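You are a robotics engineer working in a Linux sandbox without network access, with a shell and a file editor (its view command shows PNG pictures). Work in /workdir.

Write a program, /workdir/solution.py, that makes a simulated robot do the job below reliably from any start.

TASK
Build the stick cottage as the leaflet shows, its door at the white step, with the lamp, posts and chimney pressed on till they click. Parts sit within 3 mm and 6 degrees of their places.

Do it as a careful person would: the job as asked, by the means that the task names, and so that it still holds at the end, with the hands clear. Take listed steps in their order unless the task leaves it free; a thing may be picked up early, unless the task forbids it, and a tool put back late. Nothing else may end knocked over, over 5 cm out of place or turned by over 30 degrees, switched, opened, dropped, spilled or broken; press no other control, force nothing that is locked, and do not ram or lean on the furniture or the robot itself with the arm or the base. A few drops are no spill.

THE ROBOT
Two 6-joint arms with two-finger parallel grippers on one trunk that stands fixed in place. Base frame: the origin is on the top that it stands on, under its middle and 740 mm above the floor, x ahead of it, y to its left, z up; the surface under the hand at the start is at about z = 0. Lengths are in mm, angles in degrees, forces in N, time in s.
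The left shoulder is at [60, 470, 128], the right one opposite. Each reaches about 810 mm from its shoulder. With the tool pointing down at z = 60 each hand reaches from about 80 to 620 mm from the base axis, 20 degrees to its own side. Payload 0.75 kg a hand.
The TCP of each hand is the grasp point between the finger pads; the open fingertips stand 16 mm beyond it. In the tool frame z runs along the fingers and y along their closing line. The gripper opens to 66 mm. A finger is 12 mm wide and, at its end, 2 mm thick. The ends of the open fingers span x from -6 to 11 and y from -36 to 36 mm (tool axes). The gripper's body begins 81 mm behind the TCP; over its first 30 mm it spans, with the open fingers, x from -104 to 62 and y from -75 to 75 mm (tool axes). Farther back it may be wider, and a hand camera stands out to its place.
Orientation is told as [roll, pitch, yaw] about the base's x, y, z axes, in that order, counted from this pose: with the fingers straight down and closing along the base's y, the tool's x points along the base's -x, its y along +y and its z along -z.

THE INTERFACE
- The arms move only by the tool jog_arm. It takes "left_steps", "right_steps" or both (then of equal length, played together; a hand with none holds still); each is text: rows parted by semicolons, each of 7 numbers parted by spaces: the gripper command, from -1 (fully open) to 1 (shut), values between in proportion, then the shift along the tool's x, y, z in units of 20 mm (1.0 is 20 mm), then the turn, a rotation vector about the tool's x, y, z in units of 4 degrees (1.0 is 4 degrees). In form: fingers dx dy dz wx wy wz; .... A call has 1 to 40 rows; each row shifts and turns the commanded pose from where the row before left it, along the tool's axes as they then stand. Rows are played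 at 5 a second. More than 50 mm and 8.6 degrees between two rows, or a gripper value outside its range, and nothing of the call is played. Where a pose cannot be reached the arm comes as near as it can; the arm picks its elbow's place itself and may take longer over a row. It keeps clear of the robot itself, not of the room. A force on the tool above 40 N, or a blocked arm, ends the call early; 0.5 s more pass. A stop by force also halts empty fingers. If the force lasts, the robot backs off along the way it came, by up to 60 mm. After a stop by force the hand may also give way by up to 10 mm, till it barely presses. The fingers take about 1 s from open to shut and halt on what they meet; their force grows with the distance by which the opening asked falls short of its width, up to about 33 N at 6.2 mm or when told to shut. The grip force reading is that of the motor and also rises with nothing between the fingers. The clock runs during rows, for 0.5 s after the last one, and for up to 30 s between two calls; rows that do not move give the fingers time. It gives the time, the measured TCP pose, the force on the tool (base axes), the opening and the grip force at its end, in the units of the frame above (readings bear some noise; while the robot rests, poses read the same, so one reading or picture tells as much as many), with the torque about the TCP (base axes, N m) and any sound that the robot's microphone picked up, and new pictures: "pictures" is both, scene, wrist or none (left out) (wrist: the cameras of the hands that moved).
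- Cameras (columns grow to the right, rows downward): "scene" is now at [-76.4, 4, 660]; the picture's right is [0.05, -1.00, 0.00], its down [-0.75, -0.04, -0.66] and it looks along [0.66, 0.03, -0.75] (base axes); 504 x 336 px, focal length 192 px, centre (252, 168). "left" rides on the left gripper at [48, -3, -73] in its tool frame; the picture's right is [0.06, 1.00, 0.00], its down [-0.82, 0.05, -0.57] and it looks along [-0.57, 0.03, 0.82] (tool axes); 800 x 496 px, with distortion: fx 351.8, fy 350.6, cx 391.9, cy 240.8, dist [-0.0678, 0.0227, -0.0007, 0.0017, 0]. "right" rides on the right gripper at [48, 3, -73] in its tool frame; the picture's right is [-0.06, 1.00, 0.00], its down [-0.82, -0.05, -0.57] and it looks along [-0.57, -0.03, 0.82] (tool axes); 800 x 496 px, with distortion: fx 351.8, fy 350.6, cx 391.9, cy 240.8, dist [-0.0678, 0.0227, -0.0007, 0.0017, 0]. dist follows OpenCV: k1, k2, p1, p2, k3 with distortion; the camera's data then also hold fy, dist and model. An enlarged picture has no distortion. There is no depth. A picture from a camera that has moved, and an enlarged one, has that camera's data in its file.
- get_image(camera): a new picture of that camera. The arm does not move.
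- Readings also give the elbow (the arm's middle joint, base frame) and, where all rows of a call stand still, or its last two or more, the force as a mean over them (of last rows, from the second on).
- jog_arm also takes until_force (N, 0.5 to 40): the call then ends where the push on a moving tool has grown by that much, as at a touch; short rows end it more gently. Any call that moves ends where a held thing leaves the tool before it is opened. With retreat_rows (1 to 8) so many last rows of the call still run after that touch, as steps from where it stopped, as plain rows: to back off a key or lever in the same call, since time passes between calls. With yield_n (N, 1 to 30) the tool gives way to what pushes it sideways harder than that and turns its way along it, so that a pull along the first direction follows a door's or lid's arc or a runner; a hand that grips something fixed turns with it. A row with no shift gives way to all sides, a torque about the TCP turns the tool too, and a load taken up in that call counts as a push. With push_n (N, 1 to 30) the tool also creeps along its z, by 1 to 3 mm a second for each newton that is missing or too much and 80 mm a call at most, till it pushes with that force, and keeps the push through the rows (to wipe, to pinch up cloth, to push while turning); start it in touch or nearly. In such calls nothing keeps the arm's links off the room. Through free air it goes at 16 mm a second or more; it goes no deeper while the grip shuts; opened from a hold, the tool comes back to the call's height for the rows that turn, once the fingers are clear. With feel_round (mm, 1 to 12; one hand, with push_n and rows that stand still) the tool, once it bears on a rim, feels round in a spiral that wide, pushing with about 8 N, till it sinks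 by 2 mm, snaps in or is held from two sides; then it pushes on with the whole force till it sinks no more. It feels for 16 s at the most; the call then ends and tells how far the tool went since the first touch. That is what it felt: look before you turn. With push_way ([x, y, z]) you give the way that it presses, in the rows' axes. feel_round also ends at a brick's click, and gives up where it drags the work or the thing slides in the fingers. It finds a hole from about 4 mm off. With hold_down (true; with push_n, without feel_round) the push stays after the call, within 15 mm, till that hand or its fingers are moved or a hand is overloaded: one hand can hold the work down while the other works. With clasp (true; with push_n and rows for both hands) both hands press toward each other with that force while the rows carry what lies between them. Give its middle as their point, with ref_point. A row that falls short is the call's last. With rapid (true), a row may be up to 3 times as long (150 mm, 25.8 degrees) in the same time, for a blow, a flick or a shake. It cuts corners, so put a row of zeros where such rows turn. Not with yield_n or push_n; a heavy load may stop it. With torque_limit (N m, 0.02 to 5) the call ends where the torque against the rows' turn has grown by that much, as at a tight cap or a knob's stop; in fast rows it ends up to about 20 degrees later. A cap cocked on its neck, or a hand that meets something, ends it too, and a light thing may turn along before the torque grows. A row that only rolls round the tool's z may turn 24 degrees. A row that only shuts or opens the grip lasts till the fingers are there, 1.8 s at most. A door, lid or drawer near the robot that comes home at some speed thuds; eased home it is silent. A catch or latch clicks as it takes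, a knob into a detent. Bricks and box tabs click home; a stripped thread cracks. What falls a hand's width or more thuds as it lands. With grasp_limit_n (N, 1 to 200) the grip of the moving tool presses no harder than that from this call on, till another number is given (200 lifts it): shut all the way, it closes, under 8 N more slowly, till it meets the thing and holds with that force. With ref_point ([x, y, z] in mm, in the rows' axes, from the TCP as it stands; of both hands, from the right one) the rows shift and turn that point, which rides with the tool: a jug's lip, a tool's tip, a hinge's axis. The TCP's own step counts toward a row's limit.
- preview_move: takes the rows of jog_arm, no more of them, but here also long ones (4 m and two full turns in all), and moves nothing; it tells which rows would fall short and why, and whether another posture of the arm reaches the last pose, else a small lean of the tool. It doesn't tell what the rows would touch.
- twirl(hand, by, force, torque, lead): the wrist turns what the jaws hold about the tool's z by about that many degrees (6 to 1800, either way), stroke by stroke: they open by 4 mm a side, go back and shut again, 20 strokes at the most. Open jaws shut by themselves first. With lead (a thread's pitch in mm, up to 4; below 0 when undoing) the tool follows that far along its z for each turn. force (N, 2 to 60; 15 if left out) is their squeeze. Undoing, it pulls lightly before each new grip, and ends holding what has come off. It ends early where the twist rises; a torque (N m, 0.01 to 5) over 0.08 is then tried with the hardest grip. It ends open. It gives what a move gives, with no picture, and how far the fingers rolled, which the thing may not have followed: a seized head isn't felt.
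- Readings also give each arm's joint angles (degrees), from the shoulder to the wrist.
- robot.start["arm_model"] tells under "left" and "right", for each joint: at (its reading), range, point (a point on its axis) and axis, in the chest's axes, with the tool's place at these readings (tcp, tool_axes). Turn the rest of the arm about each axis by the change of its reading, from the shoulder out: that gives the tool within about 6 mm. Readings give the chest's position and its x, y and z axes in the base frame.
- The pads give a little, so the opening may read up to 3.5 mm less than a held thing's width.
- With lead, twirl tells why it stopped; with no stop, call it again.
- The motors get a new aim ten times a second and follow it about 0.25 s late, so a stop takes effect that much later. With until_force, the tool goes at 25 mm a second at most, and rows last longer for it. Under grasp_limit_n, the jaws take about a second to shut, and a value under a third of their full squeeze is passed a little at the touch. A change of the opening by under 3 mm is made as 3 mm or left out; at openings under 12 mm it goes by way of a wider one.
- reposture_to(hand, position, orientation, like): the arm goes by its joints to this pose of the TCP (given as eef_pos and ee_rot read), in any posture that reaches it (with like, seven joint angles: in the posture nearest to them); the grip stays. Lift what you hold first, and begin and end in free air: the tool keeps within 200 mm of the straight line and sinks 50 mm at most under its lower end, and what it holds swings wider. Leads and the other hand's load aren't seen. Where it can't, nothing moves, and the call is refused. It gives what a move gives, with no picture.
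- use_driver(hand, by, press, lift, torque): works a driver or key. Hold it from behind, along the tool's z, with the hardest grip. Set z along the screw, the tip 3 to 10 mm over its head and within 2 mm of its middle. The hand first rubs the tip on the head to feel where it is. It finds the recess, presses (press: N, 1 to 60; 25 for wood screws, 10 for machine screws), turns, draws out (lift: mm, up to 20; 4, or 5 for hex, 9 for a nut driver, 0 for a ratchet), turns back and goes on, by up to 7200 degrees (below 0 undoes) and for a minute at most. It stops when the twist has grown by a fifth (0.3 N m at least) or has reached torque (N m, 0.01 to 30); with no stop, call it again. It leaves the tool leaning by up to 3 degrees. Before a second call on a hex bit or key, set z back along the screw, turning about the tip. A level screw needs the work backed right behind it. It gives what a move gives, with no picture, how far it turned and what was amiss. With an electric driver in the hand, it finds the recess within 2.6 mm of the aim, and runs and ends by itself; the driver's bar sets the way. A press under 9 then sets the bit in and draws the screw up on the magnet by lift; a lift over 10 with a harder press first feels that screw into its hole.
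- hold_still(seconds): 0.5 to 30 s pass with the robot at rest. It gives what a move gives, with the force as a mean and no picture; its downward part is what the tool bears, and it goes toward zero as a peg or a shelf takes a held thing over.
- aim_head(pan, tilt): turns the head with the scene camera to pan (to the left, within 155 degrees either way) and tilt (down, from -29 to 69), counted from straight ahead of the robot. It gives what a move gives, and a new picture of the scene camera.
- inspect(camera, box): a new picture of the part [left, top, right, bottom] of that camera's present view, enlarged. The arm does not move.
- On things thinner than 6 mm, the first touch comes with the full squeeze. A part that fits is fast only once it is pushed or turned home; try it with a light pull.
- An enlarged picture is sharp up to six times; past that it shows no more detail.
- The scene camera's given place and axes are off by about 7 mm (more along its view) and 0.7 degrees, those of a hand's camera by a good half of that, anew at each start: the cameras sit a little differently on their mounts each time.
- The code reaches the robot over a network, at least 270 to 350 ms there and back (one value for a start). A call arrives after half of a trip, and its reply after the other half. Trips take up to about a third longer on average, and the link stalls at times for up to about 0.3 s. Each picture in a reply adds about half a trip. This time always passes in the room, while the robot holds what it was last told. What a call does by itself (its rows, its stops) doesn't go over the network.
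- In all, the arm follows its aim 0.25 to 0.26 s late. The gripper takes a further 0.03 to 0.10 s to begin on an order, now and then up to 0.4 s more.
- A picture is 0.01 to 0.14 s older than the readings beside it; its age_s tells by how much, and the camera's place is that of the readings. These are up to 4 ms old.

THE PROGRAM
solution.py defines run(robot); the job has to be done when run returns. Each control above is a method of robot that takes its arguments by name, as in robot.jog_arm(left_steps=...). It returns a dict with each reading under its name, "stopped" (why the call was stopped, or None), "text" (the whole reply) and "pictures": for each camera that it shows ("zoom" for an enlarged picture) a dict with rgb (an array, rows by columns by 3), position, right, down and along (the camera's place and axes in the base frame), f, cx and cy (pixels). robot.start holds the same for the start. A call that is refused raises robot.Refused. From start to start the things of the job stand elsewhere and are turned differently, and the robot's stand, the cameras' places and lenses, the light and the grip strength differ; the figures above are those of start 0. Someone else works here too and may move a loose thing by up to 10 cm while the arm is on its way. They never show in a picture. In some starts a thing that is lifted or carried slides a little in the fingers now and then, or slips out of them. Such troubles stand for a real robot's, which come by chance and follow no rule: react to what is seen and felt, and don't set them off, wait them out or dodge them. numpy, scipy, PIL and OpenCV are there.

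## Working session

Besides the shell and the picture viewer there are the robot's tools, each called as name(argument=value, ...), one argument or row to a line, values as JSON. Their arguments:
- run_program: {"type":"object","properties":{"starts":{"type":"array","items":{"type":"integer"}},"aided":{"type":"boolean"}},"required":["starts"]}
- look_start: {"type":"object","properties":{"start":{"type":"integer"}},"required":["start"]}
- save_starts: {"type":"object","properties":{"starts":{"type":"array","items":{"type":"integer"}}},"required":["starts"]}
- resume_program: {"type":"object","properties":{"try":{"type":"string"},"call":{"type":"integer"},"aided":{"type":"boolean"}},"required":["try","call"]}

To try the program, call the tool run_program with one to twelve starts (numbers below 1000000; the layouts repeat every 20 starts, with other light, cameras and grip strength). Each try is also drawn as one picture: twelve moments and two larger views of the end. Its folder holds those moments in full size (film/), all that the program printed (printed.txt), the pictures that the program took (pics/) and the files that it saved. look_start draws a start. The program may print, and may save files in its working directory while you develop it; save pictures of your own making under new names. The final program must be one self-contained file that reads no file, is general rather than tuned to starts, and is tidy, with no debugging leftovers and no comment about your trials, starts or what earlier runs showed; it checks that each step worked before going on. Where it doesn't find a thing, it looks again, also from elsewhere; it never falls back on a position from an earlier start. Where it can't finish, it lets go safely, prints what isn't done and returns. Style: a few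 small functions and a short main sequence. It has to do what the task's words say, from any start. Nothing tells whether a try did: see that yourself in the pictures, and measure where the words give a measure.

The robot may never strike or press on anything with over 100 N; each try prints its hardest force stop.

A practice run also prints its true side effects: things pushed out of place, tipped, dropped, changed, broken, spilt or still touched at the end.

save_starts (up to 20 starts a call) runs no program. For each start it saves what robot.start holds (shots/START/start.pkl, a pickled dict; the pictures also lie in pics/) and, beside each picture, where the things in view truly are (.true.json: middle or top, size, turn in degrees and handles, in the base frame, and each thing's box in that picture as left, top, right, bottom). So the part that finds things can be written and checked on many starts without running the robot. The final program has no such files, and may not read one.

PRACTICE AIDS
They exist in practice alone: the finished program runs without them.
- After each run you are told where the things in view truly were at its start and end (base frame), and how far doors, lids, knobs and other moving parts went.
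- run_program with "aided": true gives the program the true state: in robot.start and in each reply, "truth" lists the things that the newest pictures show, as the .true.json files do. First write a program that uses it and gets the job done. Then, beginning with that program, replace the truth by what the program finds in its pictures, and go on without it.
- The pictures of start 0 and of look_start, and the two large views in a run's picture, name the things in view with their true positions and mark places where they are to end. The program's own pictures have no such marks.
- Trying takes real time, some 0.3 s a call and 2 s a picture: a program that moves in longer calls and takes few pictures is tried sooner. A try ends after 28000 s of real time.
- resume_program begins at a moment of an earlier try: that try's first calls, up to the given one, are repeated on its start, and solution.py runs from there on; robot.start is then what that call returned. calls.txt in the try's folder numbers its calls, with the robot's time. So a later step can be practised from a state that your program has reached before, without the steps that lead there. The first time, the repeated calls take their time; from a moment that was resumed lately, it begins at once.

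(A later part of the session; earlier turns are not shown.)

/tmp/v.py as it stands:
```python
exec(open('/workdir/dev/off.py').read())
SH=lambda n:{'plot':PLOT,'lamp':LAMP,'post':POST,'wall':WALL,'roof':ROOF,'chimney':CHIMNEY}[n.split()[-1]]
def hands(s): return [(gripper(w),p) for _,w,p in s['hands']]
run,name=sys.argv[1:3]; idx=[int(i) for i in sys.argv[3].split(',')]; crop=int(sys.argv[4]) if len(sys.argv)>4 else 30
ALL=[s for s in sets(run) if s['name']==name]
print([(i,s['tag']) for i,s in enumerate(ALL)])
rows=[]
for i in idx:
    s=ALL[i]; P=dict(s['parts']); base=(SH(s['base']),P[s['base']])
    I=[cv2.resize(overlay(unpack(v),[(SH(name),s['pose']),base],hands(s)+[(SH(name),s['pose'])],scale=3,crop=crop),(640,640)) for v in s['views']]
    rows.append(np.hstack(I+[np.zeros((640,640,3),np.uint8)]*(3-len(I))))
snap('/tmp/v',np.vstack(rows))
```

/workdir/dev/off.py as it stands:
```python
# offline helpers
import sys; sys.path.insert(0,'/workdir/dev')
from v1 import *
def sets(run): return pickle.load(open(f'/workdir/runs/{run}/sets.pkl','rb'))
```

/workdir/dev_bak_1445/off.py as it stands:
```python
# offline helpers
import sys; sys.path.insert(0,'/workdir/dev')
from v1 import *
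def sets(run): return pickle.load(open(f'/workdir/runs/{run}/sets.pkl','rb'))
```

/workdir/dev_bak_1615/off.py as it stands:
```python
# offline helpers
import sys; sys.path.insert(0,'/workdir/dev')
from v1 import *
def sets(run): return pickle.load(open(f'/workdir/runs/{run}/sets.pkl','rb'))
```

run_program(
  starts=[2011,2012,2013,2014],
)

```text
start 2011: the program ran to its end; ended at 906 s after 450 calls; force stops 0; side effects: none; picture: runs/041_start2011/film.png
truly, at the start (base frame, mm): cottage plot middle [364.0, 30.0, 29.0], turned -90.0 degrees; plain wall middle [426.0, 335.0, 54.0], turned 0.0 degrees; window wall middle [309.0, 275.0, 54.0], turned 0.0 degrees; window wall middle [426.0, -285.0, 54.0], turned 0.0 degrees; door wall middle [309.0, -285.0, 54.0], turned 0.0 degrees; cottage roof middle [409.0, -165.0, 50.0], turned -90.0 degrees; battery puck lamp middle [274.0, -120.0, 32.0], turned -90.0 degrees; grooved post middle [319.0, 155.0, 59.0], turned -90.0 degrees; grooved post middle [409.0, 155.0, 59.0], turned -90.0 degrees; grooved post middle [319.0, 210.0, 59.0], turned -90.0 degrees; grooved post middle [409.0, 210.0, 59.0], turned -90.0 degrees; chimney stack middle [274.0, -205.0, 34.0], turned -90.0 degrees; blue craft board middle [364.0, 30.0, 16.0], turned -90.0 degrees; stick cottage leaflet middle [641.0, 65.0, 133.0], turned -86.0 degrees
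truly, at the end (base frame, mm): cottage plot middle [351.0, 38.0, 29.0], turned -89.0 degrees; plain wall middle [396.0, 39.0, 68.0], turned -89.0 degrees; window wall middle [350.0, 83.0, 68.0], turned 1.0 degrees; window wall middle [352.0, -7.0, 68.0], turned 1.0 degrees; door wall middle [306.0, 37.0, 68.0], turned 91.0 degrees; cottage roof middle [350.0, 37.0, 125.0], turned -89.0 degrees; battery puck lamp middle [351.0, 38.0, 46.0], turned -89.0 degrees; grooved post middle [307.0, -8.0, 63.0], turned -88.0 degrees; grooved post middle [397.0, -6.0, 63.0], turned -89.0 degrees; grooved post middle [305.0, 82.0, 63.0], turned -90.0 degrees; grooved post middle [395.0, 84.0, 63.0], turned -89.0 degrees; chimney stack middle [275.0, -204.0, 34.0], turned -90.0 degrees; blue craft board middle [364.0, 30.0, 16.0], turned -90.0 degrees; stick cottage leaflet middle [641.0, 65.0, 133.0], turned -86.0 degrees
61  0.93 -0.41  0.36]
     plot roof [-14.18   7.24   0.41] 1 0.74
     held change [ 0.17 -0.12 -0.13 -0.39 -0.21 -0.42] 0.84 1
  in by sight [ 0.24  0.89  8.43  0.53 -0.62 -0.07]
  AGAIN
     plot roof [-14.19   7.12   0.38] 1 0.75
     held change [-0.06  0.02  0.26  0.38  0.11 -0.02] 0.85 5
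   by sight   [ 0.78  0.48 -2.54  0.07 -0.19  0.09]
   by reading [-1.21 -0.99 -4.33 -0.32  0.21  0.09]
   by reading [-0.48 -0.17  1.58 -0.13  0.1  -0.  ]
     plot roof [-14.17   7.07   0.36] 1 0.74
     held change [-0.02 -0.05  0.13  0.08 -0.07  0.15] 0.82 5
   by sight   [-0.43 -0.18  1.42 -0.21  0.17 -0.17]
  STATE lined 822.7
  in [ 0.34  0.93  8.17  0.9  -0.57  0.22]
     plot roof [-14.04   7.41   0.4 ] 1 0.73
     held change [ 0.04  0.02 -0.09 -0.06 -0.09 -0.21] 0.81 1
  in by sight [ 0.22  0.56  8.09  0.84 -0.67 -0.03]
  AGAIN
     plot roof [-14.44   7.05   0.83] 1 0.74
     held change [ 0.08  0.04 -0.1  -0.1  -0.05 -0.23] 0.83 5
   by sight   [ 0.73  0.37 -1.6   0.14  0.12  0.67]
   by reading [-1.69 -0.44 -2.61 -0.57  0.52  0.29]
   by reading [ 0.74 -0.5  -0.21 -0.27  0.23  0.12]
     plot roof [-14.4    6.97   0.84] 1 0.74
     held change [-0.13  0.06  0.02  0.14  0.09  0.49] 0.85 5
   by sight   [ 0.94 -0.62 -0.2  -0.41  0.15 -0.37]
   by reading [ 0.23 -0.88  0.09 -0.31  0.15 -0.48]
     plot roof [-14.46   6.92   0.8 ] 1 0.75
     held change [ 0.04 -0.13  0.13 -0.04 -0.   -0.25] 0.84 5
   by sight   [ 0.08 -0.79 -0.07 -0.26  0.15 -0.26]
  STATE lined 849.7
  in [ 0.11  1.29  8.63  0.86 -0.74  0.25]
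     plot roof [-14.22   7.22   0.74] 1 0.73
     held change [ 0.03  0.09 -0.06  0.08 -0.01 -0.07] 0.8 1
  in by sight [-0.1   1.1   8.6   0.95 -0.74  0.24]
  AGAIN
     plot roof [-14.39   7.13   0.63] 1 0.74
     held change [ 0.05  0.06 -0.03  0.06 -0.09 -0.1 ] 0.85 5
   by sight   [ 0.67  0.14 -1.28 -0.21  0.14 -0.39]
   by reading [-1.01  0.46 -4.09 -0.6   0.14  0.41]
   by reading [-0.94  0.44  1.85 -0.29  0.42  0.41]
   by reading [ 0.32 -0.62  1.12 -0.4   0.04  0.3 ]
     plot roof [-14.34   7.14   0.62] 1 0.73
     held change [-0.1  -0.16  0.12 -0.1   0.06  0.34] 0.87 5
   by sight   [ 0.48 -0.4   0.97 -0.3  -0.02 -0.06]
  STATE lined 874.4
  in [-0.34  0.91  8.    0.9  -0.47  0.08]
     plot roof [-14.13   7.76   0.61] 1 0.74
     held change [ 0.06  0.09 -0.08  0.05  0.02 -0.4 ] 0.82 1
  in by sight [-0.46  0.37  7.92  0.96 -0.45 -0.32]
  AGAIN
Stopped at the chimney: it does not go into its seat. Not built in: chimney
CLICKS 4 t 905.0

start 2012: the program ran to its end; ended at 869 s after 432 calls; force stops 0; side effects: none; picture: runs/041_start2012/film.png
truly, at the start (base frame, mm): cottage plot middle [367.0, 64.0, 29.0], turned -89.0 degrees; plain wall middle [422.0, 371.0, 54.0], turned 1.0 degrees; window wall middle [306.0, 308.0, 54.0], turned 1.0 degrees; window wall middle [437.0, -249.0, 54.0], turned 1.0 degrees; door wall middle [320.0, -252.0, 54.0], turned 1.0 degrees; cottage roof middle [417.0, -129.0, 50.0], turned -89.0 degrees; battery puck lamp middle [281.0, -88.0, 32.0], turned -89.0 degrees; grooved post middle [319.0, 188.0, 59.0], turned -89.0 degrees; grooved post middle [409.0, 191.0, 59.0], turned -89.0 degrees; grooved post middle [318.0, 243.0, 59.0], turned -89.0 degrees; grooved post middle [408.0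, 246.0, 59.0], turned -89.0 degrees; chimney stack middle [283.0, -173.0, 34.0], turned -89.0 degrees; blue craft board middle [367.0, 64.0, 16.0], turned -89.0 degrees; stick cottage leaflet middle [646.0, 58.0, 133.0], turned -89.0 degrees
truly, at the end (base frame, mm): cottage plot middle [360.0, 65.0, 29.0], turned -87.0 degrees; plain wall middle [405.0, 67.0, 68.0], turned 93.0 degrees; window wall middle [358.0, 110.0, 68.0], turned 3.0 degrees; window wall middle [363.0, 20.0, 68.0], turned 3.0 degrees; door wall middle [315.0, 64.0, 68.0], turned 93.0 degrees; cottage roof middle [360.0, 65.0, 125.0], turned -88.0 degrees; battery puck lamp middle [360.0, 65.0, 46.0], turned -83.0 degrees; grooved post middle [318.0, 18.0, 63.0], turned -87.0 degrees; grooved post middle [408.0, 23.0, 63.0], turned -88.0 degrees; grooved post middle [313.0, 108.0, 63.0], turned -87.0 degrees; grooved post middle [403.0, 113.0, 63.0], turned -88.0 degrees; chimney stack middle [283.0, -172.0, 34.0], turned -87.0 degrees; blue craft board middle [367.0, 65.0, 16.0], turned -89.0 degrees; stick cottage leaflet middle [646.0, 58.0, 133.0], turned -89.0 degrees
plot roof [-7.13  0.23  0.31] 1 0.66
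     held change [ 0.17  0.04 -0.2  -0.23 -0.42  0.23] 0.78 5
   by sight   [-0.16 -0.39 -0.87 -0.02  0.76 -0.01]
  STATE lined 767.4
  in [-0.07  1.43  8.46  0.61 -1.14  0.54]
     plot roof [-6.95  0.59  0.48] 1 0.64
     held change [-0.13 -0.05  0.25  0.41  0.33 -0.08] 0.79 1
  in by sight [-0.41  0.98  8.79  1.02 -0.81  0.29]
  AGAIN
     plot roof [-6.99  0.34  0.37] 1 0.67
     held change [ 0.05  0.24 -0.05  0.19 -0.2   0.02] 0.77 5
   by sight   [ 0.69  1.4  -0.51 -0.14  0.42  0.05]
   by reading [-0.78 -1.61 -2.49 -0.45  0.17  0.12]
   by reading [ 0.44 -1.53 -1.08 -0.44  0.34 -0.1 ]
   by reading [-0.68  0.29 -0.52 -0.47  0.07 -0.02]
     plot roof [-6.94  0.28  0.26] 1 0.68
     held change [-0.05 -0.07 -0.01  0.04  0.    0.55] 0.81 5
   by sight   [-0.58  0.27 -0.51 -0.52  0.07 -0.7 ]
  STATE lined 793.4
  in [-0.06  0.47  8.19  1.1  -0.46  0.93]
     plot roof [-6.98  0.5   0.29] 1 0.64
     held change [ 0.01 -0.26 -0.12 -0.56  0.15 -0.41] 0.74 1
  in by sight [ 0.01 -0.05  8.03  0.53 -0.3   0.49]
  AGAIN
     plot roof [-7.17  0.1   0.4 ] 1 0.65
     held change [ 0.09  0.12  0.07  0.25 -0.19 -0.19] 0.8 5
   by sight   [ 0.26  1.31 -2.04  0.09 -0.1  -0.05]
   by reading [-0.42 -2.25 -2.3  -0.29  0.11 -0.07]
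   by reading [ 0.07  0.84 -1.42 -0.29  0.11  0.13]
     plot roof [-7.17  0.04  0.39] 1 0.66
     held change [-0.    0.14 -0.01  0.26 -0.09  0.36] 0.82 5
   by sight   [ 0.06  0.61 -1.4  -0.55  0.2  -0.23]
  STATE lined 815.1
  in [-0.4   0.22  7.89  1.13 -0.58  0.66]
     plot roof [-7.23  0.    0.43] 1 0.63
     held change [-0.13 -0.14  0.06 -0.12  0.41 -0.33] 0.8 1
  in by sight [-0.45  0.09  7.98  1.   -0.17  0.29]
  AGAIN
     plot roof [-7.27  0.    0.45] 1 0.64
     held change [ 0.09  0.33 -0.01  0.5  -0.21 -0.06] 0.8 5
   by sight   [-0.44  1.58 -1.93 -0.53 -0.02  0.32]
   by reading [ 1.77 -2.16 -0.91 -0.53 -0.04 -0.68]
   by reading [-1.63  1.15 -0.73 -0.22  0.14  0.  ]
   by reading [ 0.25  0.47 -0.91 -0.31  0.15  0.1 ]
     plot roof [-7.26  0.03  0.45] 1 0.65
     held change [-0.09 -0.15 -0.13 -0.57  0.11  0.39] 0.82 5
   by sight   [ 0.36  0.61 -0.71  0.26  0.04 -0.29]
  STATE lined 841.3
  in [-0.17  0.87  8.29  0.23 -0.42  0.72]
     plot roof [-7.05  0.49  0.59] 1 0.65
     held change [-0.02 -0.    0.07  0.22  0.07 -0.13] 0.8 1
  in by sight [-0.53  0.42  8.38  0.45 -0.34  0.45]
  AGAIN
Stopped at the chimney: it does not go into its seat. Not built in: chimney
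CLICKS 5 t 868.1

start 2013: the program ran to its end; ended at 797 s after 367 calls; force stops 0; side effects: none; picture: runs/041_start2013/film.png
truly, at the start (base frame, mm): cottage plot middle [364.0, 80.0, 29.0], turned -90.0 degrees; plain wall middle [426.0, 385.0, 54.0], turned 0.0 degrees; window wall middle [309.0, 325.0, 54.0], turned 0.0 degrees; window wall middle [426.0, -235.0, 54.0], turned 0.0 degrees; door wall middle [309.0, -235.0, 54.0], turned 0.0 degrees; cottage roof middle [409.0, -115.0, 50.0], turned -90.0 degrees; battery puck lamp middle [274.0, -70.0, 32.0], turned -90.0 degrees; grooved post middle [319.0, 205.0, 59.0], turned -90.0 degrees; grooved post middle [409.0, 205.0, 59.0], turned -90.0 degrees; grooved post middle [319.0, 260.0, 59.0], turned -90.0 degrees; grooved post middle [409.0, 260.0, 59.0], turned -90.0 degrees; chimney stack middle [274.0, -155.0, 34.0], turned -90.0 degrees; blue craft board middle [364.0, 80.0, 16.0], turned -90.0 degrees; stick cottage leaflet middle [646.0, 179.0, 133.0], turned -89.0 degrees
truly, at the end (base frame, mm): cottage plot middle [359.0, 86.0, 29.0], turned -89.0 degrees; plain wall middle [405.0, 86.0, 68.0], turned 91.0 degrees; window wall middle [358.0, 131.0, 68.0], turned 1.0 degrees; window wall middle [360.0, 41.0, 68.0], turned 1.0 degrees; door wall middle [314.0, 85.0, 68.0], turned 91.0 degrees; cottage roof middle [358.0, 85.0, 125.0], turned -89.0 degrees; battery puck lamp middle [359.0, 86.0, 46.0], turned -88.0 degrees; grooved post middle [315.0, 40.0, 63.0], turned -89.0 degrees; grooved post middle [405.0, 42.0, 63.0], turned -90.0 degrees; grooved post middle [314.0, 130.0, 63.0], turned -90.0 degrees; grooved post middle [404.0, 132.0, 63.0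], turned -90.0 degrees; chimney stack middle [358.0, 54.0, 160.0], turned -88.0 degrees; blue craft board middle [364.0, 80.0, 16.0], turned -90.0 degrees; stick cottage leaflet middle [646.0, 179.0, 133.0], turned -89.0 degrees
.06  -0.3   55.59]
  down [-0.18  3.3   3.4   0.58 -0.01  0.16]
     plot plot [-4.45  6.33  0.84] 1 0.76
  FINAL door wall [-0.56 -0.21 -0.01 -0.24  0.03 -0.03] 0.95
===== roof lean 35 t 661.6
  seen [-0.01 -0.17 -0.13 -0.07  0.01 -0.01] 0.91 0.0
  seen [-0.1   0.44 -0.01  0.11 -0.03 -0.  ] 0.92 0.0
  at grasp [-0.19  0.3   1.1   0.04 -0.01  0.01]
  held [ 0.16 -0.65  1.24  0.09 -0.05  0.11] w 5.1
     plot plot [-4.55  6.2   0.71] 1 0.77
     held change [ 0.07 -0.25  0.27 -0.02  0.02 -0.12] 0.78 5
   by sight   [ 0.49  2.56 -9.18  0.59  0.33 -0.08]
   by reading [-2.07 -2.54 -2.65 -0.71  0.12  0.17]
   by reading [ 0.3  -1.05 -1.73 -1.01  0.29 -0.05]
   by reading [-0.39  1.23  0.85  0.39  0.26  0.  ]
   by reading [-0.19 -0.21 -0.23  0.19  0.26  0.  ]
     plot plot [-4.49  6.23  0.76] 1 0.78
     held change [-0.17  0.05 -0.23 -0.03  0.06 -0.08] 0.81 5
   by sight   [-0.04 -0.25 -0.01  0.22  0.21  0.15]
  in [-0.71  0.26  0.99 -0.02 -0.29 -0.03]
     plot plot [-4.53  6.21  0.65] 1 0.81
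     held change [0.05 0.06 0.21 0.14 0.03 0.03] 0.81 1
  in by sight [-0.62  0.41  1.22  0.12 -0.25  0.1 ]
  down [-0.62  0.41  1.22  0.12 -0.25  0.1 ]
     plot plot [-4.51  6.22  0.7 ] 1 0.78
  FINAL roof [-0.81  0.29  0.15  0.04  0.01  0.05] 0.84
===== chimney lean 30 t 722.5
  seen [ 0.07  0.06 -0.14  0.04 -0.17 -0.15] 0.93 0.0
  seen [ 0.03  0.16  0.01  0.02  0.04 -0.01] 0.94 0.0
  at grasp [ 0.63 -1.03 -0.4   0.09 -0.11 -0.15]
  held [-0.1   0.71  0.29 -0.29  0.15 -0.83] w 17.6
     plot roof [-5.16  6.47  0.71] 1 0.81
     held change [ 0.34 -0.29  0.29  0.11 -0.4  -0.66] 0.84 5
   by sight   [-0.21  0.54 -8.45  0.46  0.37  0.75]
   by reading [-2.22 -1.25 -2.78 -0.81  0.6  -0.17]
   by reading [-0.19  0.41 -0.56 -0.51  0.09  0.02]
     plot roof [-5.14  6.56  0.72] 1 0.78
     held change [ 0.05 -0.08 -0.21 -0.49 -0.13  0.36] 0.86 5
   by sight   [-0.14  0.63 -0.29 -0.01  0.24 -0.35]
  STATE lined 769.6
  in [-0.25  0.3   4.18  0.1  -0.32  0.75]
     plot roof [-5.15  6.41  0.73] 1 0.77
     held change [-0.01 -0.13  0.21  0.33  0.21  0.11] 0.83 1
  in by sight [-0.23  0.29  4.37  0.42 -0.1   0.86]
  down [-0.23  0.29  4.37  0.42 -0.1   0.86]
  STATE in 775.6
  press 5 [-0.18 -0.16  1.67  0.12 -0.01  0.91]
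  press 15 [-1.   -1.72  1.16 -0.19  0.07  1.15]
      !! 783.7 None ['heard: snap'] w 17.5
  press 18 [-1.21 -1.97 -0.04 -0.29  0.08  1.26]
     plot roof [-5.95  4.48  0.68] 1 0.8
  FINAL chimney [ 0.08  0.1   0.09  0.41 -0.26  1.08] 0.86
CLICKS 6 t 796.0

start 2014: the program ran to its end; ended at 879 s after 419 calls; force stops 0; side effects: none; picture: runs/041_start2014/film.png
truly, at the start (base frame, mm): cottage plot middle [314.0, 30.0, 29.0], turned -90.0 degrees; plain wall middle [376.0, 335.0, 54.0], turned 0.0 degrees; window wall middle [259.0, 275.0, 54.0], turned 0.0 degrees; window wall middle [376.0, -285.0, 54.0], turned 0.0 degrees; door wall middle [259.0, -285.0, 54.0], turned 0.0 degrees; cottage roof middle [359.0, -165.0, 50.0], turned -90.0 degrees; battery puck lamp middle [224.0, -120.0, 32.0], turned -90.0 degrees; grooved post middle [269.0, 155.0, 59.0], turned -90.0 degrees; grooved post middle [359.0, 155.0, 59.0], turned -90.0 degrees; grooved post middle [269.0, 210.0, 59.0], turned -90.0 degrees; grooved post middle [359.0, 210.0, 59.0], turned -90.0 degrees; chimney stack middle [224.0, -205.0, 34.0], turned -90.0 degrees; blue craft board middle [314.0, 30.0, 16.0], turned -90.0 degrees; stick cottage leaflet middle [599.0, 37.0, 133.0], turned -90.0 degrees
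truly, at the end (base frame, mm): cottage plot middle [311.0, 28.0, 29.0], turned -91.0 degrees; plain wall middle [356.0, 27.0, 68.0], turned 89.0 degrees; window wall middle [311.0, 73.0, 68.0], turned -1.0 degrees; window wall middle [310.0, -17.0, 68.0], turned -1.0 degrees; door wall middle [266.0, 29.0, 68.0], turned 89.0 degrees; cottage roof middle [310.0, 27.0, 125.0], turned -91.0 degrees; battery puck lamp middle [311.0, 28.0, 46.0], turned -91.0 degrees; grooved post middle [265.0, -16.0, 63.0], turned -91.0 degrees; grooved post middle [355.0, -17.0, 63.0], turned -91.0 degrees; grooved post middle [267.0, 74.0, 63.0], turned -91.0 degrees; grooved post middle [357.0, 72.0, 63.0], turned -91.0 degrees; chimney stack middle [310.0, -4.0, 160.0], turned -89.0 degrees; blue craft board middle [314.0, 30.0, 16.0], turned -90.0 degrees; stick cottage leaflet middle [599.0, 37.0, 133.0], turned -90.0 degrees
  by reading [-0.67  0.8   0.45 -0.44 -0.03  0.04]
     plot roof [-3.01 -2.37 -0.35] 1 0.65
     held change [ 0.22 -0.08 -0.06 -0.16 -0.4  -0.51] 0.87 5
   by sight   [-1.06  0.86  0.5  -0.29  0.37  0.53]
   by reading [ 0.96  0.13 -1.44 -0.39  0.38  0.22]
     plot roof [-2.97 -2.36 -0.36] 1 0.67
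     held change [-0.15  0.1   0.07  0.23  0.28  0.31] 0.84 5
   by sight   [ 1.13  0.06 -1.53 -0.62  0.11 -0.11]
   by reading [-1.72  0.05  0.49 -0.62  0.1   0.21]
   by reading [ 0.47 -0.26 -0.1  -0.42 -0.   -0.04]
     plot roof [-2.96 -2.39 -0.38] 1 0.66
     held change [ 0.03 -0.06  0.   -0.09 -0.13 -0.09] 0.84 5
   by sight   [ 0.43 -0.25 -0.13 -0.35  0.12  0.03]
  STATE lined 813.5
  in [-0.26  0.56  8.72  1.05 -0.57  0.22]
     plot roof [-3.   -2.14 -0.42] 1 0.67
     held change [ 0.08  0.03 -0.31 -0.36  0.04 -0.24] 0.83 1
  in by sight [-0.06  0.33  8.31  0.69 -0.53  0.02]
  AGAIN
     plot roof [-3.46 -3.32 -0.77] 1 0.65
     held change [ 0.03 -0.05  0.17  0.13 -0.09 -0.19] 0.82 5
   by sight   [-0.14 -0.24 -0.63  0.06  0.19 -0.35]
   by reading [-1.9  -0.95 -2.2  -0.3   0.04  0.63]
   by reading [-0.04  0.14 -1.18 -0.19  0.02  0.66]
     plot roof [-3.41 -3.38 -0.75] 1 0.67
     held change [-0.17  0.09  0.21  0.43  0.19  0.54] 0.84 5
   by sight   [ 0.23 -0.04 -1.46 -0.62 -0.16  0.15]
  STATE lined 834.5
  in [-0.21  1.32  8.6   1.45 -0.32  0.47]
     plot roof [-3.33 -2.85 -0.67] 1 0.66
     held change [ 0.09 -0.06 -0.16 -0.32 -0.15 -0.09] 0.83 1
  in by sight [-0.2   0.65  8.44  1.13 -0.47  0.29]
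  AGAIN
     plot roof [-3.54 -3.16 -0.72] 1 0.67
     held change [-0.01  0.14 -0.16  0.02  0.01 -0.04] 0.85 5
   by sight   [ 0.66  1.48 -0.9  -0.12 -0.04  0.3 ]
   by reading [-0.31 -2.34 -2.71 -0.61  0.2   0.12]
   by reading [ 0.2   0.48 -0.43 -0.15  0.01 -0.2 ]
     plot roof [-3.59 -3.25 -0.77] 1 0.65
     held change [-0.   -0.13  0.28  0.16  0.02 -0.05] 0.85 5
   by sight   [ 0.12  0.54 -0.76 -0.31 -0.01 -0.2 ]
  STATE lined 855.5
  in [-0.29 -0.05  3.91  0.53 -0.11  0.48]
     plot roof [-3.67 -3.36 -0.8 ] 1 0.65
     held change [ 0.04  0.02 -0.21 -0.23 -0.04 -0.02] 0.79 1
  in by sight [-0.13  0.06  3.67  0.29 -0.16  0.48]
  down [-0.13  0.06  3.67  0.29 -0.16  0.48]
  STATE in 861.3
  press 5 [ 0.37  0.14  1.68  0.41 -0.29  0.71]
      !! 866.6 None ['heard: snap'] w 17.0
  press 15 [ 0.07  0.16  0.38  0.41 -0.28  0.69]
     plot roof [-3.37 -3.22 -0.78] 1 0.66
  FINAL chimney [-0.18  0.02  0.5   0.19  0.18  0.61] 0.82
CLICKS 6 t 878.6
```

```bash
cd /workdir; ./lg 041_start2011 041_start2012 041_start2013 041_start2014 | sed -E 's/ FINAL \[[^]]*\]/ F/' | cut -c1-700; ./py /tmp/v.py 041_start2012 chimney 3,4 25
```

```text
##### 041_start2011
 | look left True [3.7 0.6 -0.8 -0.5 -1.8 1.8] [-0.0 0. -0. -0. -0. 0. ] | look right True [8.0 2.6 -0.3 1.4 0.5 1.5] [0.0 -0.0 0.0 0. 0.0 0. ] | look left True [0.1 -0.7 -0.7 -0.1 0.1 0.2] [-0. -0.0 0. 0.0 0. 0.0] | look right True [0.2 -1.0 -0.1 0.5 0.2 -0.2 ] [-0. -0.0 -0.0 0.0 0. -0. ] | scene 150 [-1.6 -0.8 -4.2 0.0 0.1 0.1]
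lamp lean 10 t 18.0: | look right True [2.0 -0.1 -0.4 -0.4 -0.1 -0.0] [0. 0.0 0.0 -0.0 -0. 0.0] seen 1.0 0.0 seen 0.94 0.0 <7/3> in [-0.0 1.5 1.8] p5 p15(1.5,1.2,2.7) !snap p18 F 0.66
back right post lean 20 t 112.1: seen 0.76 0.0 seen 0.75 0.0 <3/3> in [0.2 -2.3 7.7] STIRRED [-0.7 0.2 1.1] p5 !snap p15(-2.4,2.4,0.4) F 0.81
front right post lean 0 t 182.0: seen 0.76 0.0 seen 0.76 0.0 <4/2> in [0.1 -0.9 8.4] STIRRED [-2.6 0.9 1.9] p5(-0.8,1.4,5.7) !snap p15(-1.8,3.2,1.4) F 0.76
back left post lean 0 t 256.4: seen 0.84 0.0 seen 0.77 0.0 <2/2> in [0.3 -0.5 2.9] p5 !snap p15 F 0.7
front left post lean 0 t 313.7: seen 0.83 0.0 seen 0.79 0.0 <3/2> in [-1.0 -1.2 7.6] STIRRED [-4.5 -0.3 4.2] p5(-3.0,1.8,1.2) !snap p15(-3.9,2.7,-0.2) F 0.76
plain wall lean 10 t 379.1: seen 1.0 0.0 seen 0.97 0.0 <2/2> in [-0.6 2.5 58.1] down [1.4 -2.2 1.9] F 0.87
left window wall lean 0 t 436.1: seen 1.0 0.0 seen 0.92 0.0 <3/2> in [-0.9 1.0 58.0] down [0.8 0.1 1.4] F 0.96
right window wall lean 15 t 508.0: seen 0.92 0.0 seen 0.94 0.0 {held change [3.08 0.11 0.79 0.05 -2.69 0.25] 0.89 5} <2/2> in [-1.7 -1.5 58.3] down [1.8 1.6 2.7] F 0.94
door wall lean 15 t 562.3: seen 0.86 0.0 seen 0.94 0.0 <4/2> !pop in [-1.3 -2.8 55.5] down [0.0 4. 3.9] F 0.89
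roof lean 25 t 626.0: seen 0.93 0.0 seen 0.87 0.0 <11/3> in [-0.8 1.2 2.5] F 0.81
chimney lean 15 t 716.2: seen 0.92 0.0 seen 0.9 0.0 <2/2> in [-0.5 0.6 8.3] | AGAIN <3/2> in [-0.7 -1.0 7.0] | AGAIN <2/2> in [-0.0 1.3 8.6] | AGAIN <2/2> in [0.3 0.9 8.2] | AGAIN <3/3> in [0.1 1.3 8.6] | AGAIN <3/2> in [-0.3 0.9 8.] | AGAIN | Stopped at the chimney: it does not go into its seat. Not built in: chimney | CLICKS 4 t 905.0
##### 041_start2012
 | look left True [-5.8 9.3 2.7 -0.6 1.8 2.9] [0. 0. 0. -0. 0. 0.] | look right True [-8.3 2.6 -1.4 -1.4 0.4 5.3] [0. 0. -0. -0. 0. 0.] | look left True [1.4 -0.3 -1.0 -0.3 0.3 -0. ] [0.0 0.0 -0.0 -0.0 0. 0. ] | look right True [-3.3 -4.0 0.4 0.7 -0.9 -0.4] [-0.0 -0.0 -0.0 0.0 -0.0 0. ] | scene 150 [-4.9 6.9 4.1 0.5 0.3 0.2]
lamp lean 15 t 18.7: seen 0.99 0.0 seen 0.94 0.0 {held change [-0.05 -0.2 -2.18 -0.13 0.05 0.05] 0.86 5} <6/3> in [0.3 0.7 1.7] p5(0.7,0.4,2.1) !snap p15 F 0.74
back right post lean 10 t 100.5: seen 0.87 0.0 seen 0.79 0.0 <2/2> in [0.1 -1.0 8.0] STIRRED [0.1 2.3 1.8] p5 !snap p15 F 0.79
front right post lean 0 t 159.1: seen 0.76 0.0 seen 0.81 0.0 <3/2> in [-0.7 -0.9 7.8] STIRRED [-2.8 0. 1.2] p5(-0.0,-0.4,2.3) !snap p15 F 0.75
back left post lean 0 t 221.9: seen 0.87 0.0 seen 0.82 0.0 <3/2> in [0.1 -0.3 3.7] p5(-0.3,0.0,2.5) p15 !snap p18 F 0.69
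front left post lean 0 t 284.3: seen 0.85 0.0 seen 0.82 0.0 <2/2> in [-0.8 -0.2 2.8] p5 !snap p15(-2.1,1.1,-0.1) F 0.71
plain wall lean 0 t 339.4: seen 0.84 0.0 seen 0.93 0.0 <4/3> in [-0.7 0.7 59.0] down [0.7 -0.1 2.1] F 0.94
left window wall lean 0 t 410.3: seen 1.0 0.0 seen 0.98 0.0 <3/3> in [-1.2 0.8 57.5] down [1.8 -1.4 2.1] F 0.95
right window wall lean 25 t 489.3: seen 0.9 0.0 seen 0.96 0.0 {held change [4.09 -0.38 -0.14 -0.28 -2.28 -0.09] 0.85 5} <4/2> in [-1.3 -1.4 57.5] down [1.1 1.5 1.1] F 0.96
door wall lean 20 t 553.7: seen 0.82 0.0 seen 0.96 0.0 {held change [1.48 -0.79 -2.91 -0.74 -0.78 0.17] 0.87 5} <2/2> in [-0.6 -2.0 56.6] down [-0.1 2.6 2.4] F 0.89
roof lean 30 t 611.9: seen 0.94 0.0 seen 0.84 0.0 <4/3> in [-0.5 0.3 2.0] F 0.79
chimney lean 25 t 676.7: seen 0.94 0.0 seen 0.92 0.0 <2/2> in [-1.3 1.0 8.4] | AGAIN <2/2> in [-0.6 1.0 8.7] | AGAIN <2/2> in [-0.1 1.4 8.5] | AGAIN <3/2> in [-0.1 0.5 8.2] | AGAIN <2/2> in [-0.4 0.2 7.9] | AGAIN <3/2> in [-0.2 0.9 8.3] | AGAIN | Stopped at the chimney: it does not go into its seat. Not built in: chimney | CLICKS 5 t 868.1
##### 041_start2013
 | look left True [0.9 -2.1 4.2 1.1 1.7 2.9] [0.0 -0. 0. 0. 0. 0. ] | look right True [-0.4 -4.6 -1.8 -1.1 -1.4 1.7] [-0.0 0. -0.0 -0. -0. 0. ] | look left True [1.0 -0.6 -2.7 -0.6 0.0 0.0] [-0.0 0.1 -0.1 -0.0 -0.0 0. ] | look right True [0.5 -0.0 -0.2 0.2 0.2 0.1] [0.0 -0.0 -0.0 0.0 0. 0. ] | scene 150 [11.0 2.7 -12.7 0.3 -0.6 0.3]
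lamp lean 20 t 18.7: seen 1.0 0.0 seen 0.91 0.0 <4/2> in [0.5 1.4 1.5] p5(1.3,1.4,2.2) p15(1.4,1.7,2.2) !snap p18 F 0.71
back right post lean 0 t 95.2: seen 0.72 0.0 seen 0.73 0.0 <1/2> in [-0.7 0.5 5.0] p5 !snap p15(-1.2,2.4,2.7) F 0.82
front right post lean 0 t 161.4: seen 0.8 0.0 seen 0.79 0.0 <2/2> in [0.2 -0.9 8.3] STIRRED [-1.1 0.7 2.3] p5 !snap p15 F 0.81
back left post lean 0 t 225.8: seen 0.82 0.0 seen 0.82 0.0 <3/2> in [0.2 -0.2 2.9] p5 !snap p15(-1.3,2.1,-0.2) F 0.74
front left post lean 0 t 289.8: seen 0.77 0.0 seen 0.76 0.0 <2/2> in [-0.9 -2.4 9.4] STIRRED [-1.4 -1.6 5.6] p5 !snap p15 F 0.75
plain wall lean 0 t 362.1: seen 0.99 0.0 seen 0.99 0.0 {held change [-0.52 0.14 -3.99 0.17 0.46 -0.11] 0.85 5} <5/3> in [-0.2 -0. 58.9] down [0.9 -0.2 3.0] F 0.93
left window wall lean 0 t 442.3: seen 1.0 0.0 seen 1.0 0.0 <4/3> in [-0.1 0.5 58.3] down [1.5 -0.1 2.2] F 0.97
right window wall lean 35 t 526.1: seen 1.0 0.0 seen 1.0 0.0 <5/2> in [-1.0 -1.0 57.5] down [1.1 1.4 2.1] F 0.98
door wall lean 25 t 594.9: seen 1.0 0.0 seen 0.91 0.0 <3/2> in [-1.0 -2.6 56.0] down [-0.2 3.3 3.4] F 0.95
roof lean 35 t 661.6: seen 0.91 0.0 seen 0.92 0.0 <4/2> in [-0.7 0.3 1.0] F 0.84
chimney lean 30 t 722.5: seen 0.93 0.0 seen 0.94 0.0 <2/2> in [-0.2 0.3 4.2] p5 p15 !snap p18 F 0.86 | CLICKS 6 t 796.0
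##### 041_start2014
 | look left True [14.5 7.6 0.1 0.2 -0.1 -0.7] [0.0 0. 0.0 -0. 0. -0. ] | look right True [7.4 2.2 5.6 5.5 2.5 2.5 ] [0.1 -0.0 0.0 0. 0.0 -0. ] | look left True [6.1 1.4 -0.5 -0.6 0.3 0.4] [0.0 0. -0.0 -0. 0.0 0.0] | look right True [-4. 0.3 -0.9 -0.0 -0.4 0.3] [-0. -0.0 -0.0 0.0 -0.0 0.0] | scene 150 [-13.7 -6.8 5.1 -0.5 0.8 0.5]
lamp lean 5 t 18.0: | look right True [-0.2 -0.1 0.9 -0.2 0.3 0.1] [0. 0.0 0. -0.0 0.0 0.0] seen 0.98 0.0 seen 0.99 0.0 {held change [1.63 -0.03 0.14 0.01 -8.06 0.06] 0.84 5} <5/3> in [-0.9 -0.5 2.3] p5(0.1,0.1,2.1) !snap p15(0.1,-0.1,3.9) | look right False [-1.0 -1.3 -0.2 0.0 0.2 -0.3] [-0.9 -1.1 -0.2 0.1 0.2 -0.3] F 0.67 | look right False [-0.1 -1.7 -1.0 0.8 -0.2 0. ] [0.0 -0.2 -0.2 0.1 -0.0 0.1]
back right post lean 10 t 99.2: seen 0.81 0.0 seen 0.78 0.0 <7/2> in [0.3 -0.8 8.4] STIRRED [-0.6 -3.0 1.4] p5 !snap p15 F 0.79
front right post lean 0 t 178.0: seen 0.75 0.0 seen 0.72 0.0 <1/2> in [-0.5 -0.6 3.9] p5(0.4,-0.1,2.5) !snap p15(-0.7,2.4,0.5) F 0.78
back left post lean 0 t 240.0: seen 0.85 0.0 seen 0.8 0.0 <6/2> in [0.0 0.5 3.3] p5 !snap p15 F 0.76
front left post lean 0 t 311.4: seen 0.85 0.0 seen 0.77 0.0 <3/2> in [0.4 -1.8 8.8] STIRRED [-1.3 1.1 3.0] p5 !snap p15(-1.4,2.3,-0.1) F 0.78
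plain wall lean 0 t 378.5: seen 0.99 0.0 seen 0.99 0.0 <1/2> in [0.8 -1.9 58.5] down [0.1 -0.3 0.5] F 0.93
left window wall lean 0 t 431.8: seen 1.0 0.0 seen 0.98 0.0 <2/2> in [-1.4 0.2 57.2] down [2.2 -0.2 1.9] F 0.97
right window wall lean 0 t 505.8: seen 1.0 0.0 seen 0.94 0.0 {held change [2.34 -0.75 0.14 -0.74 -2.26 -0.02] 0.88 5} <11/4> in [0.4 -0.9 59.7] down [-0.1 0.4 1.2] F 0.92
door wall lean 10 t 608.3: seen 0.88 0.0 seen 1.0 0.0 <3/2> in [-0. -1.4 57.6] down [0.6 1.8 1.4] F 0.96
roof lean 15 t 677.4: seen 0.91 0.0 seen 0.94 0.0 <2/2> in [-0.1 0.3 1.1] F 0.76
chimney lean 10 t 735.9: seen 0.92 0.0 seen 0.87 0.0 <9/5> in [-0.3 0.6 8.7] | AGAIN <2/2> in [-0.2 1.3 8.6] | AGAIN <2/2> in [-0.3 -0.1 3.9] p5 !snap p15 F 0.82 | CLICKS 6 t 878.6
[]Traceback (most recent call last):
  File "/tmp/v.py", line 9, in <module>
    s=ALL[i]; P=dict(s['parts']); base=(SH(s['base']),P[s['base']])
      ~~~^^^
IndexError: list index out of range
```

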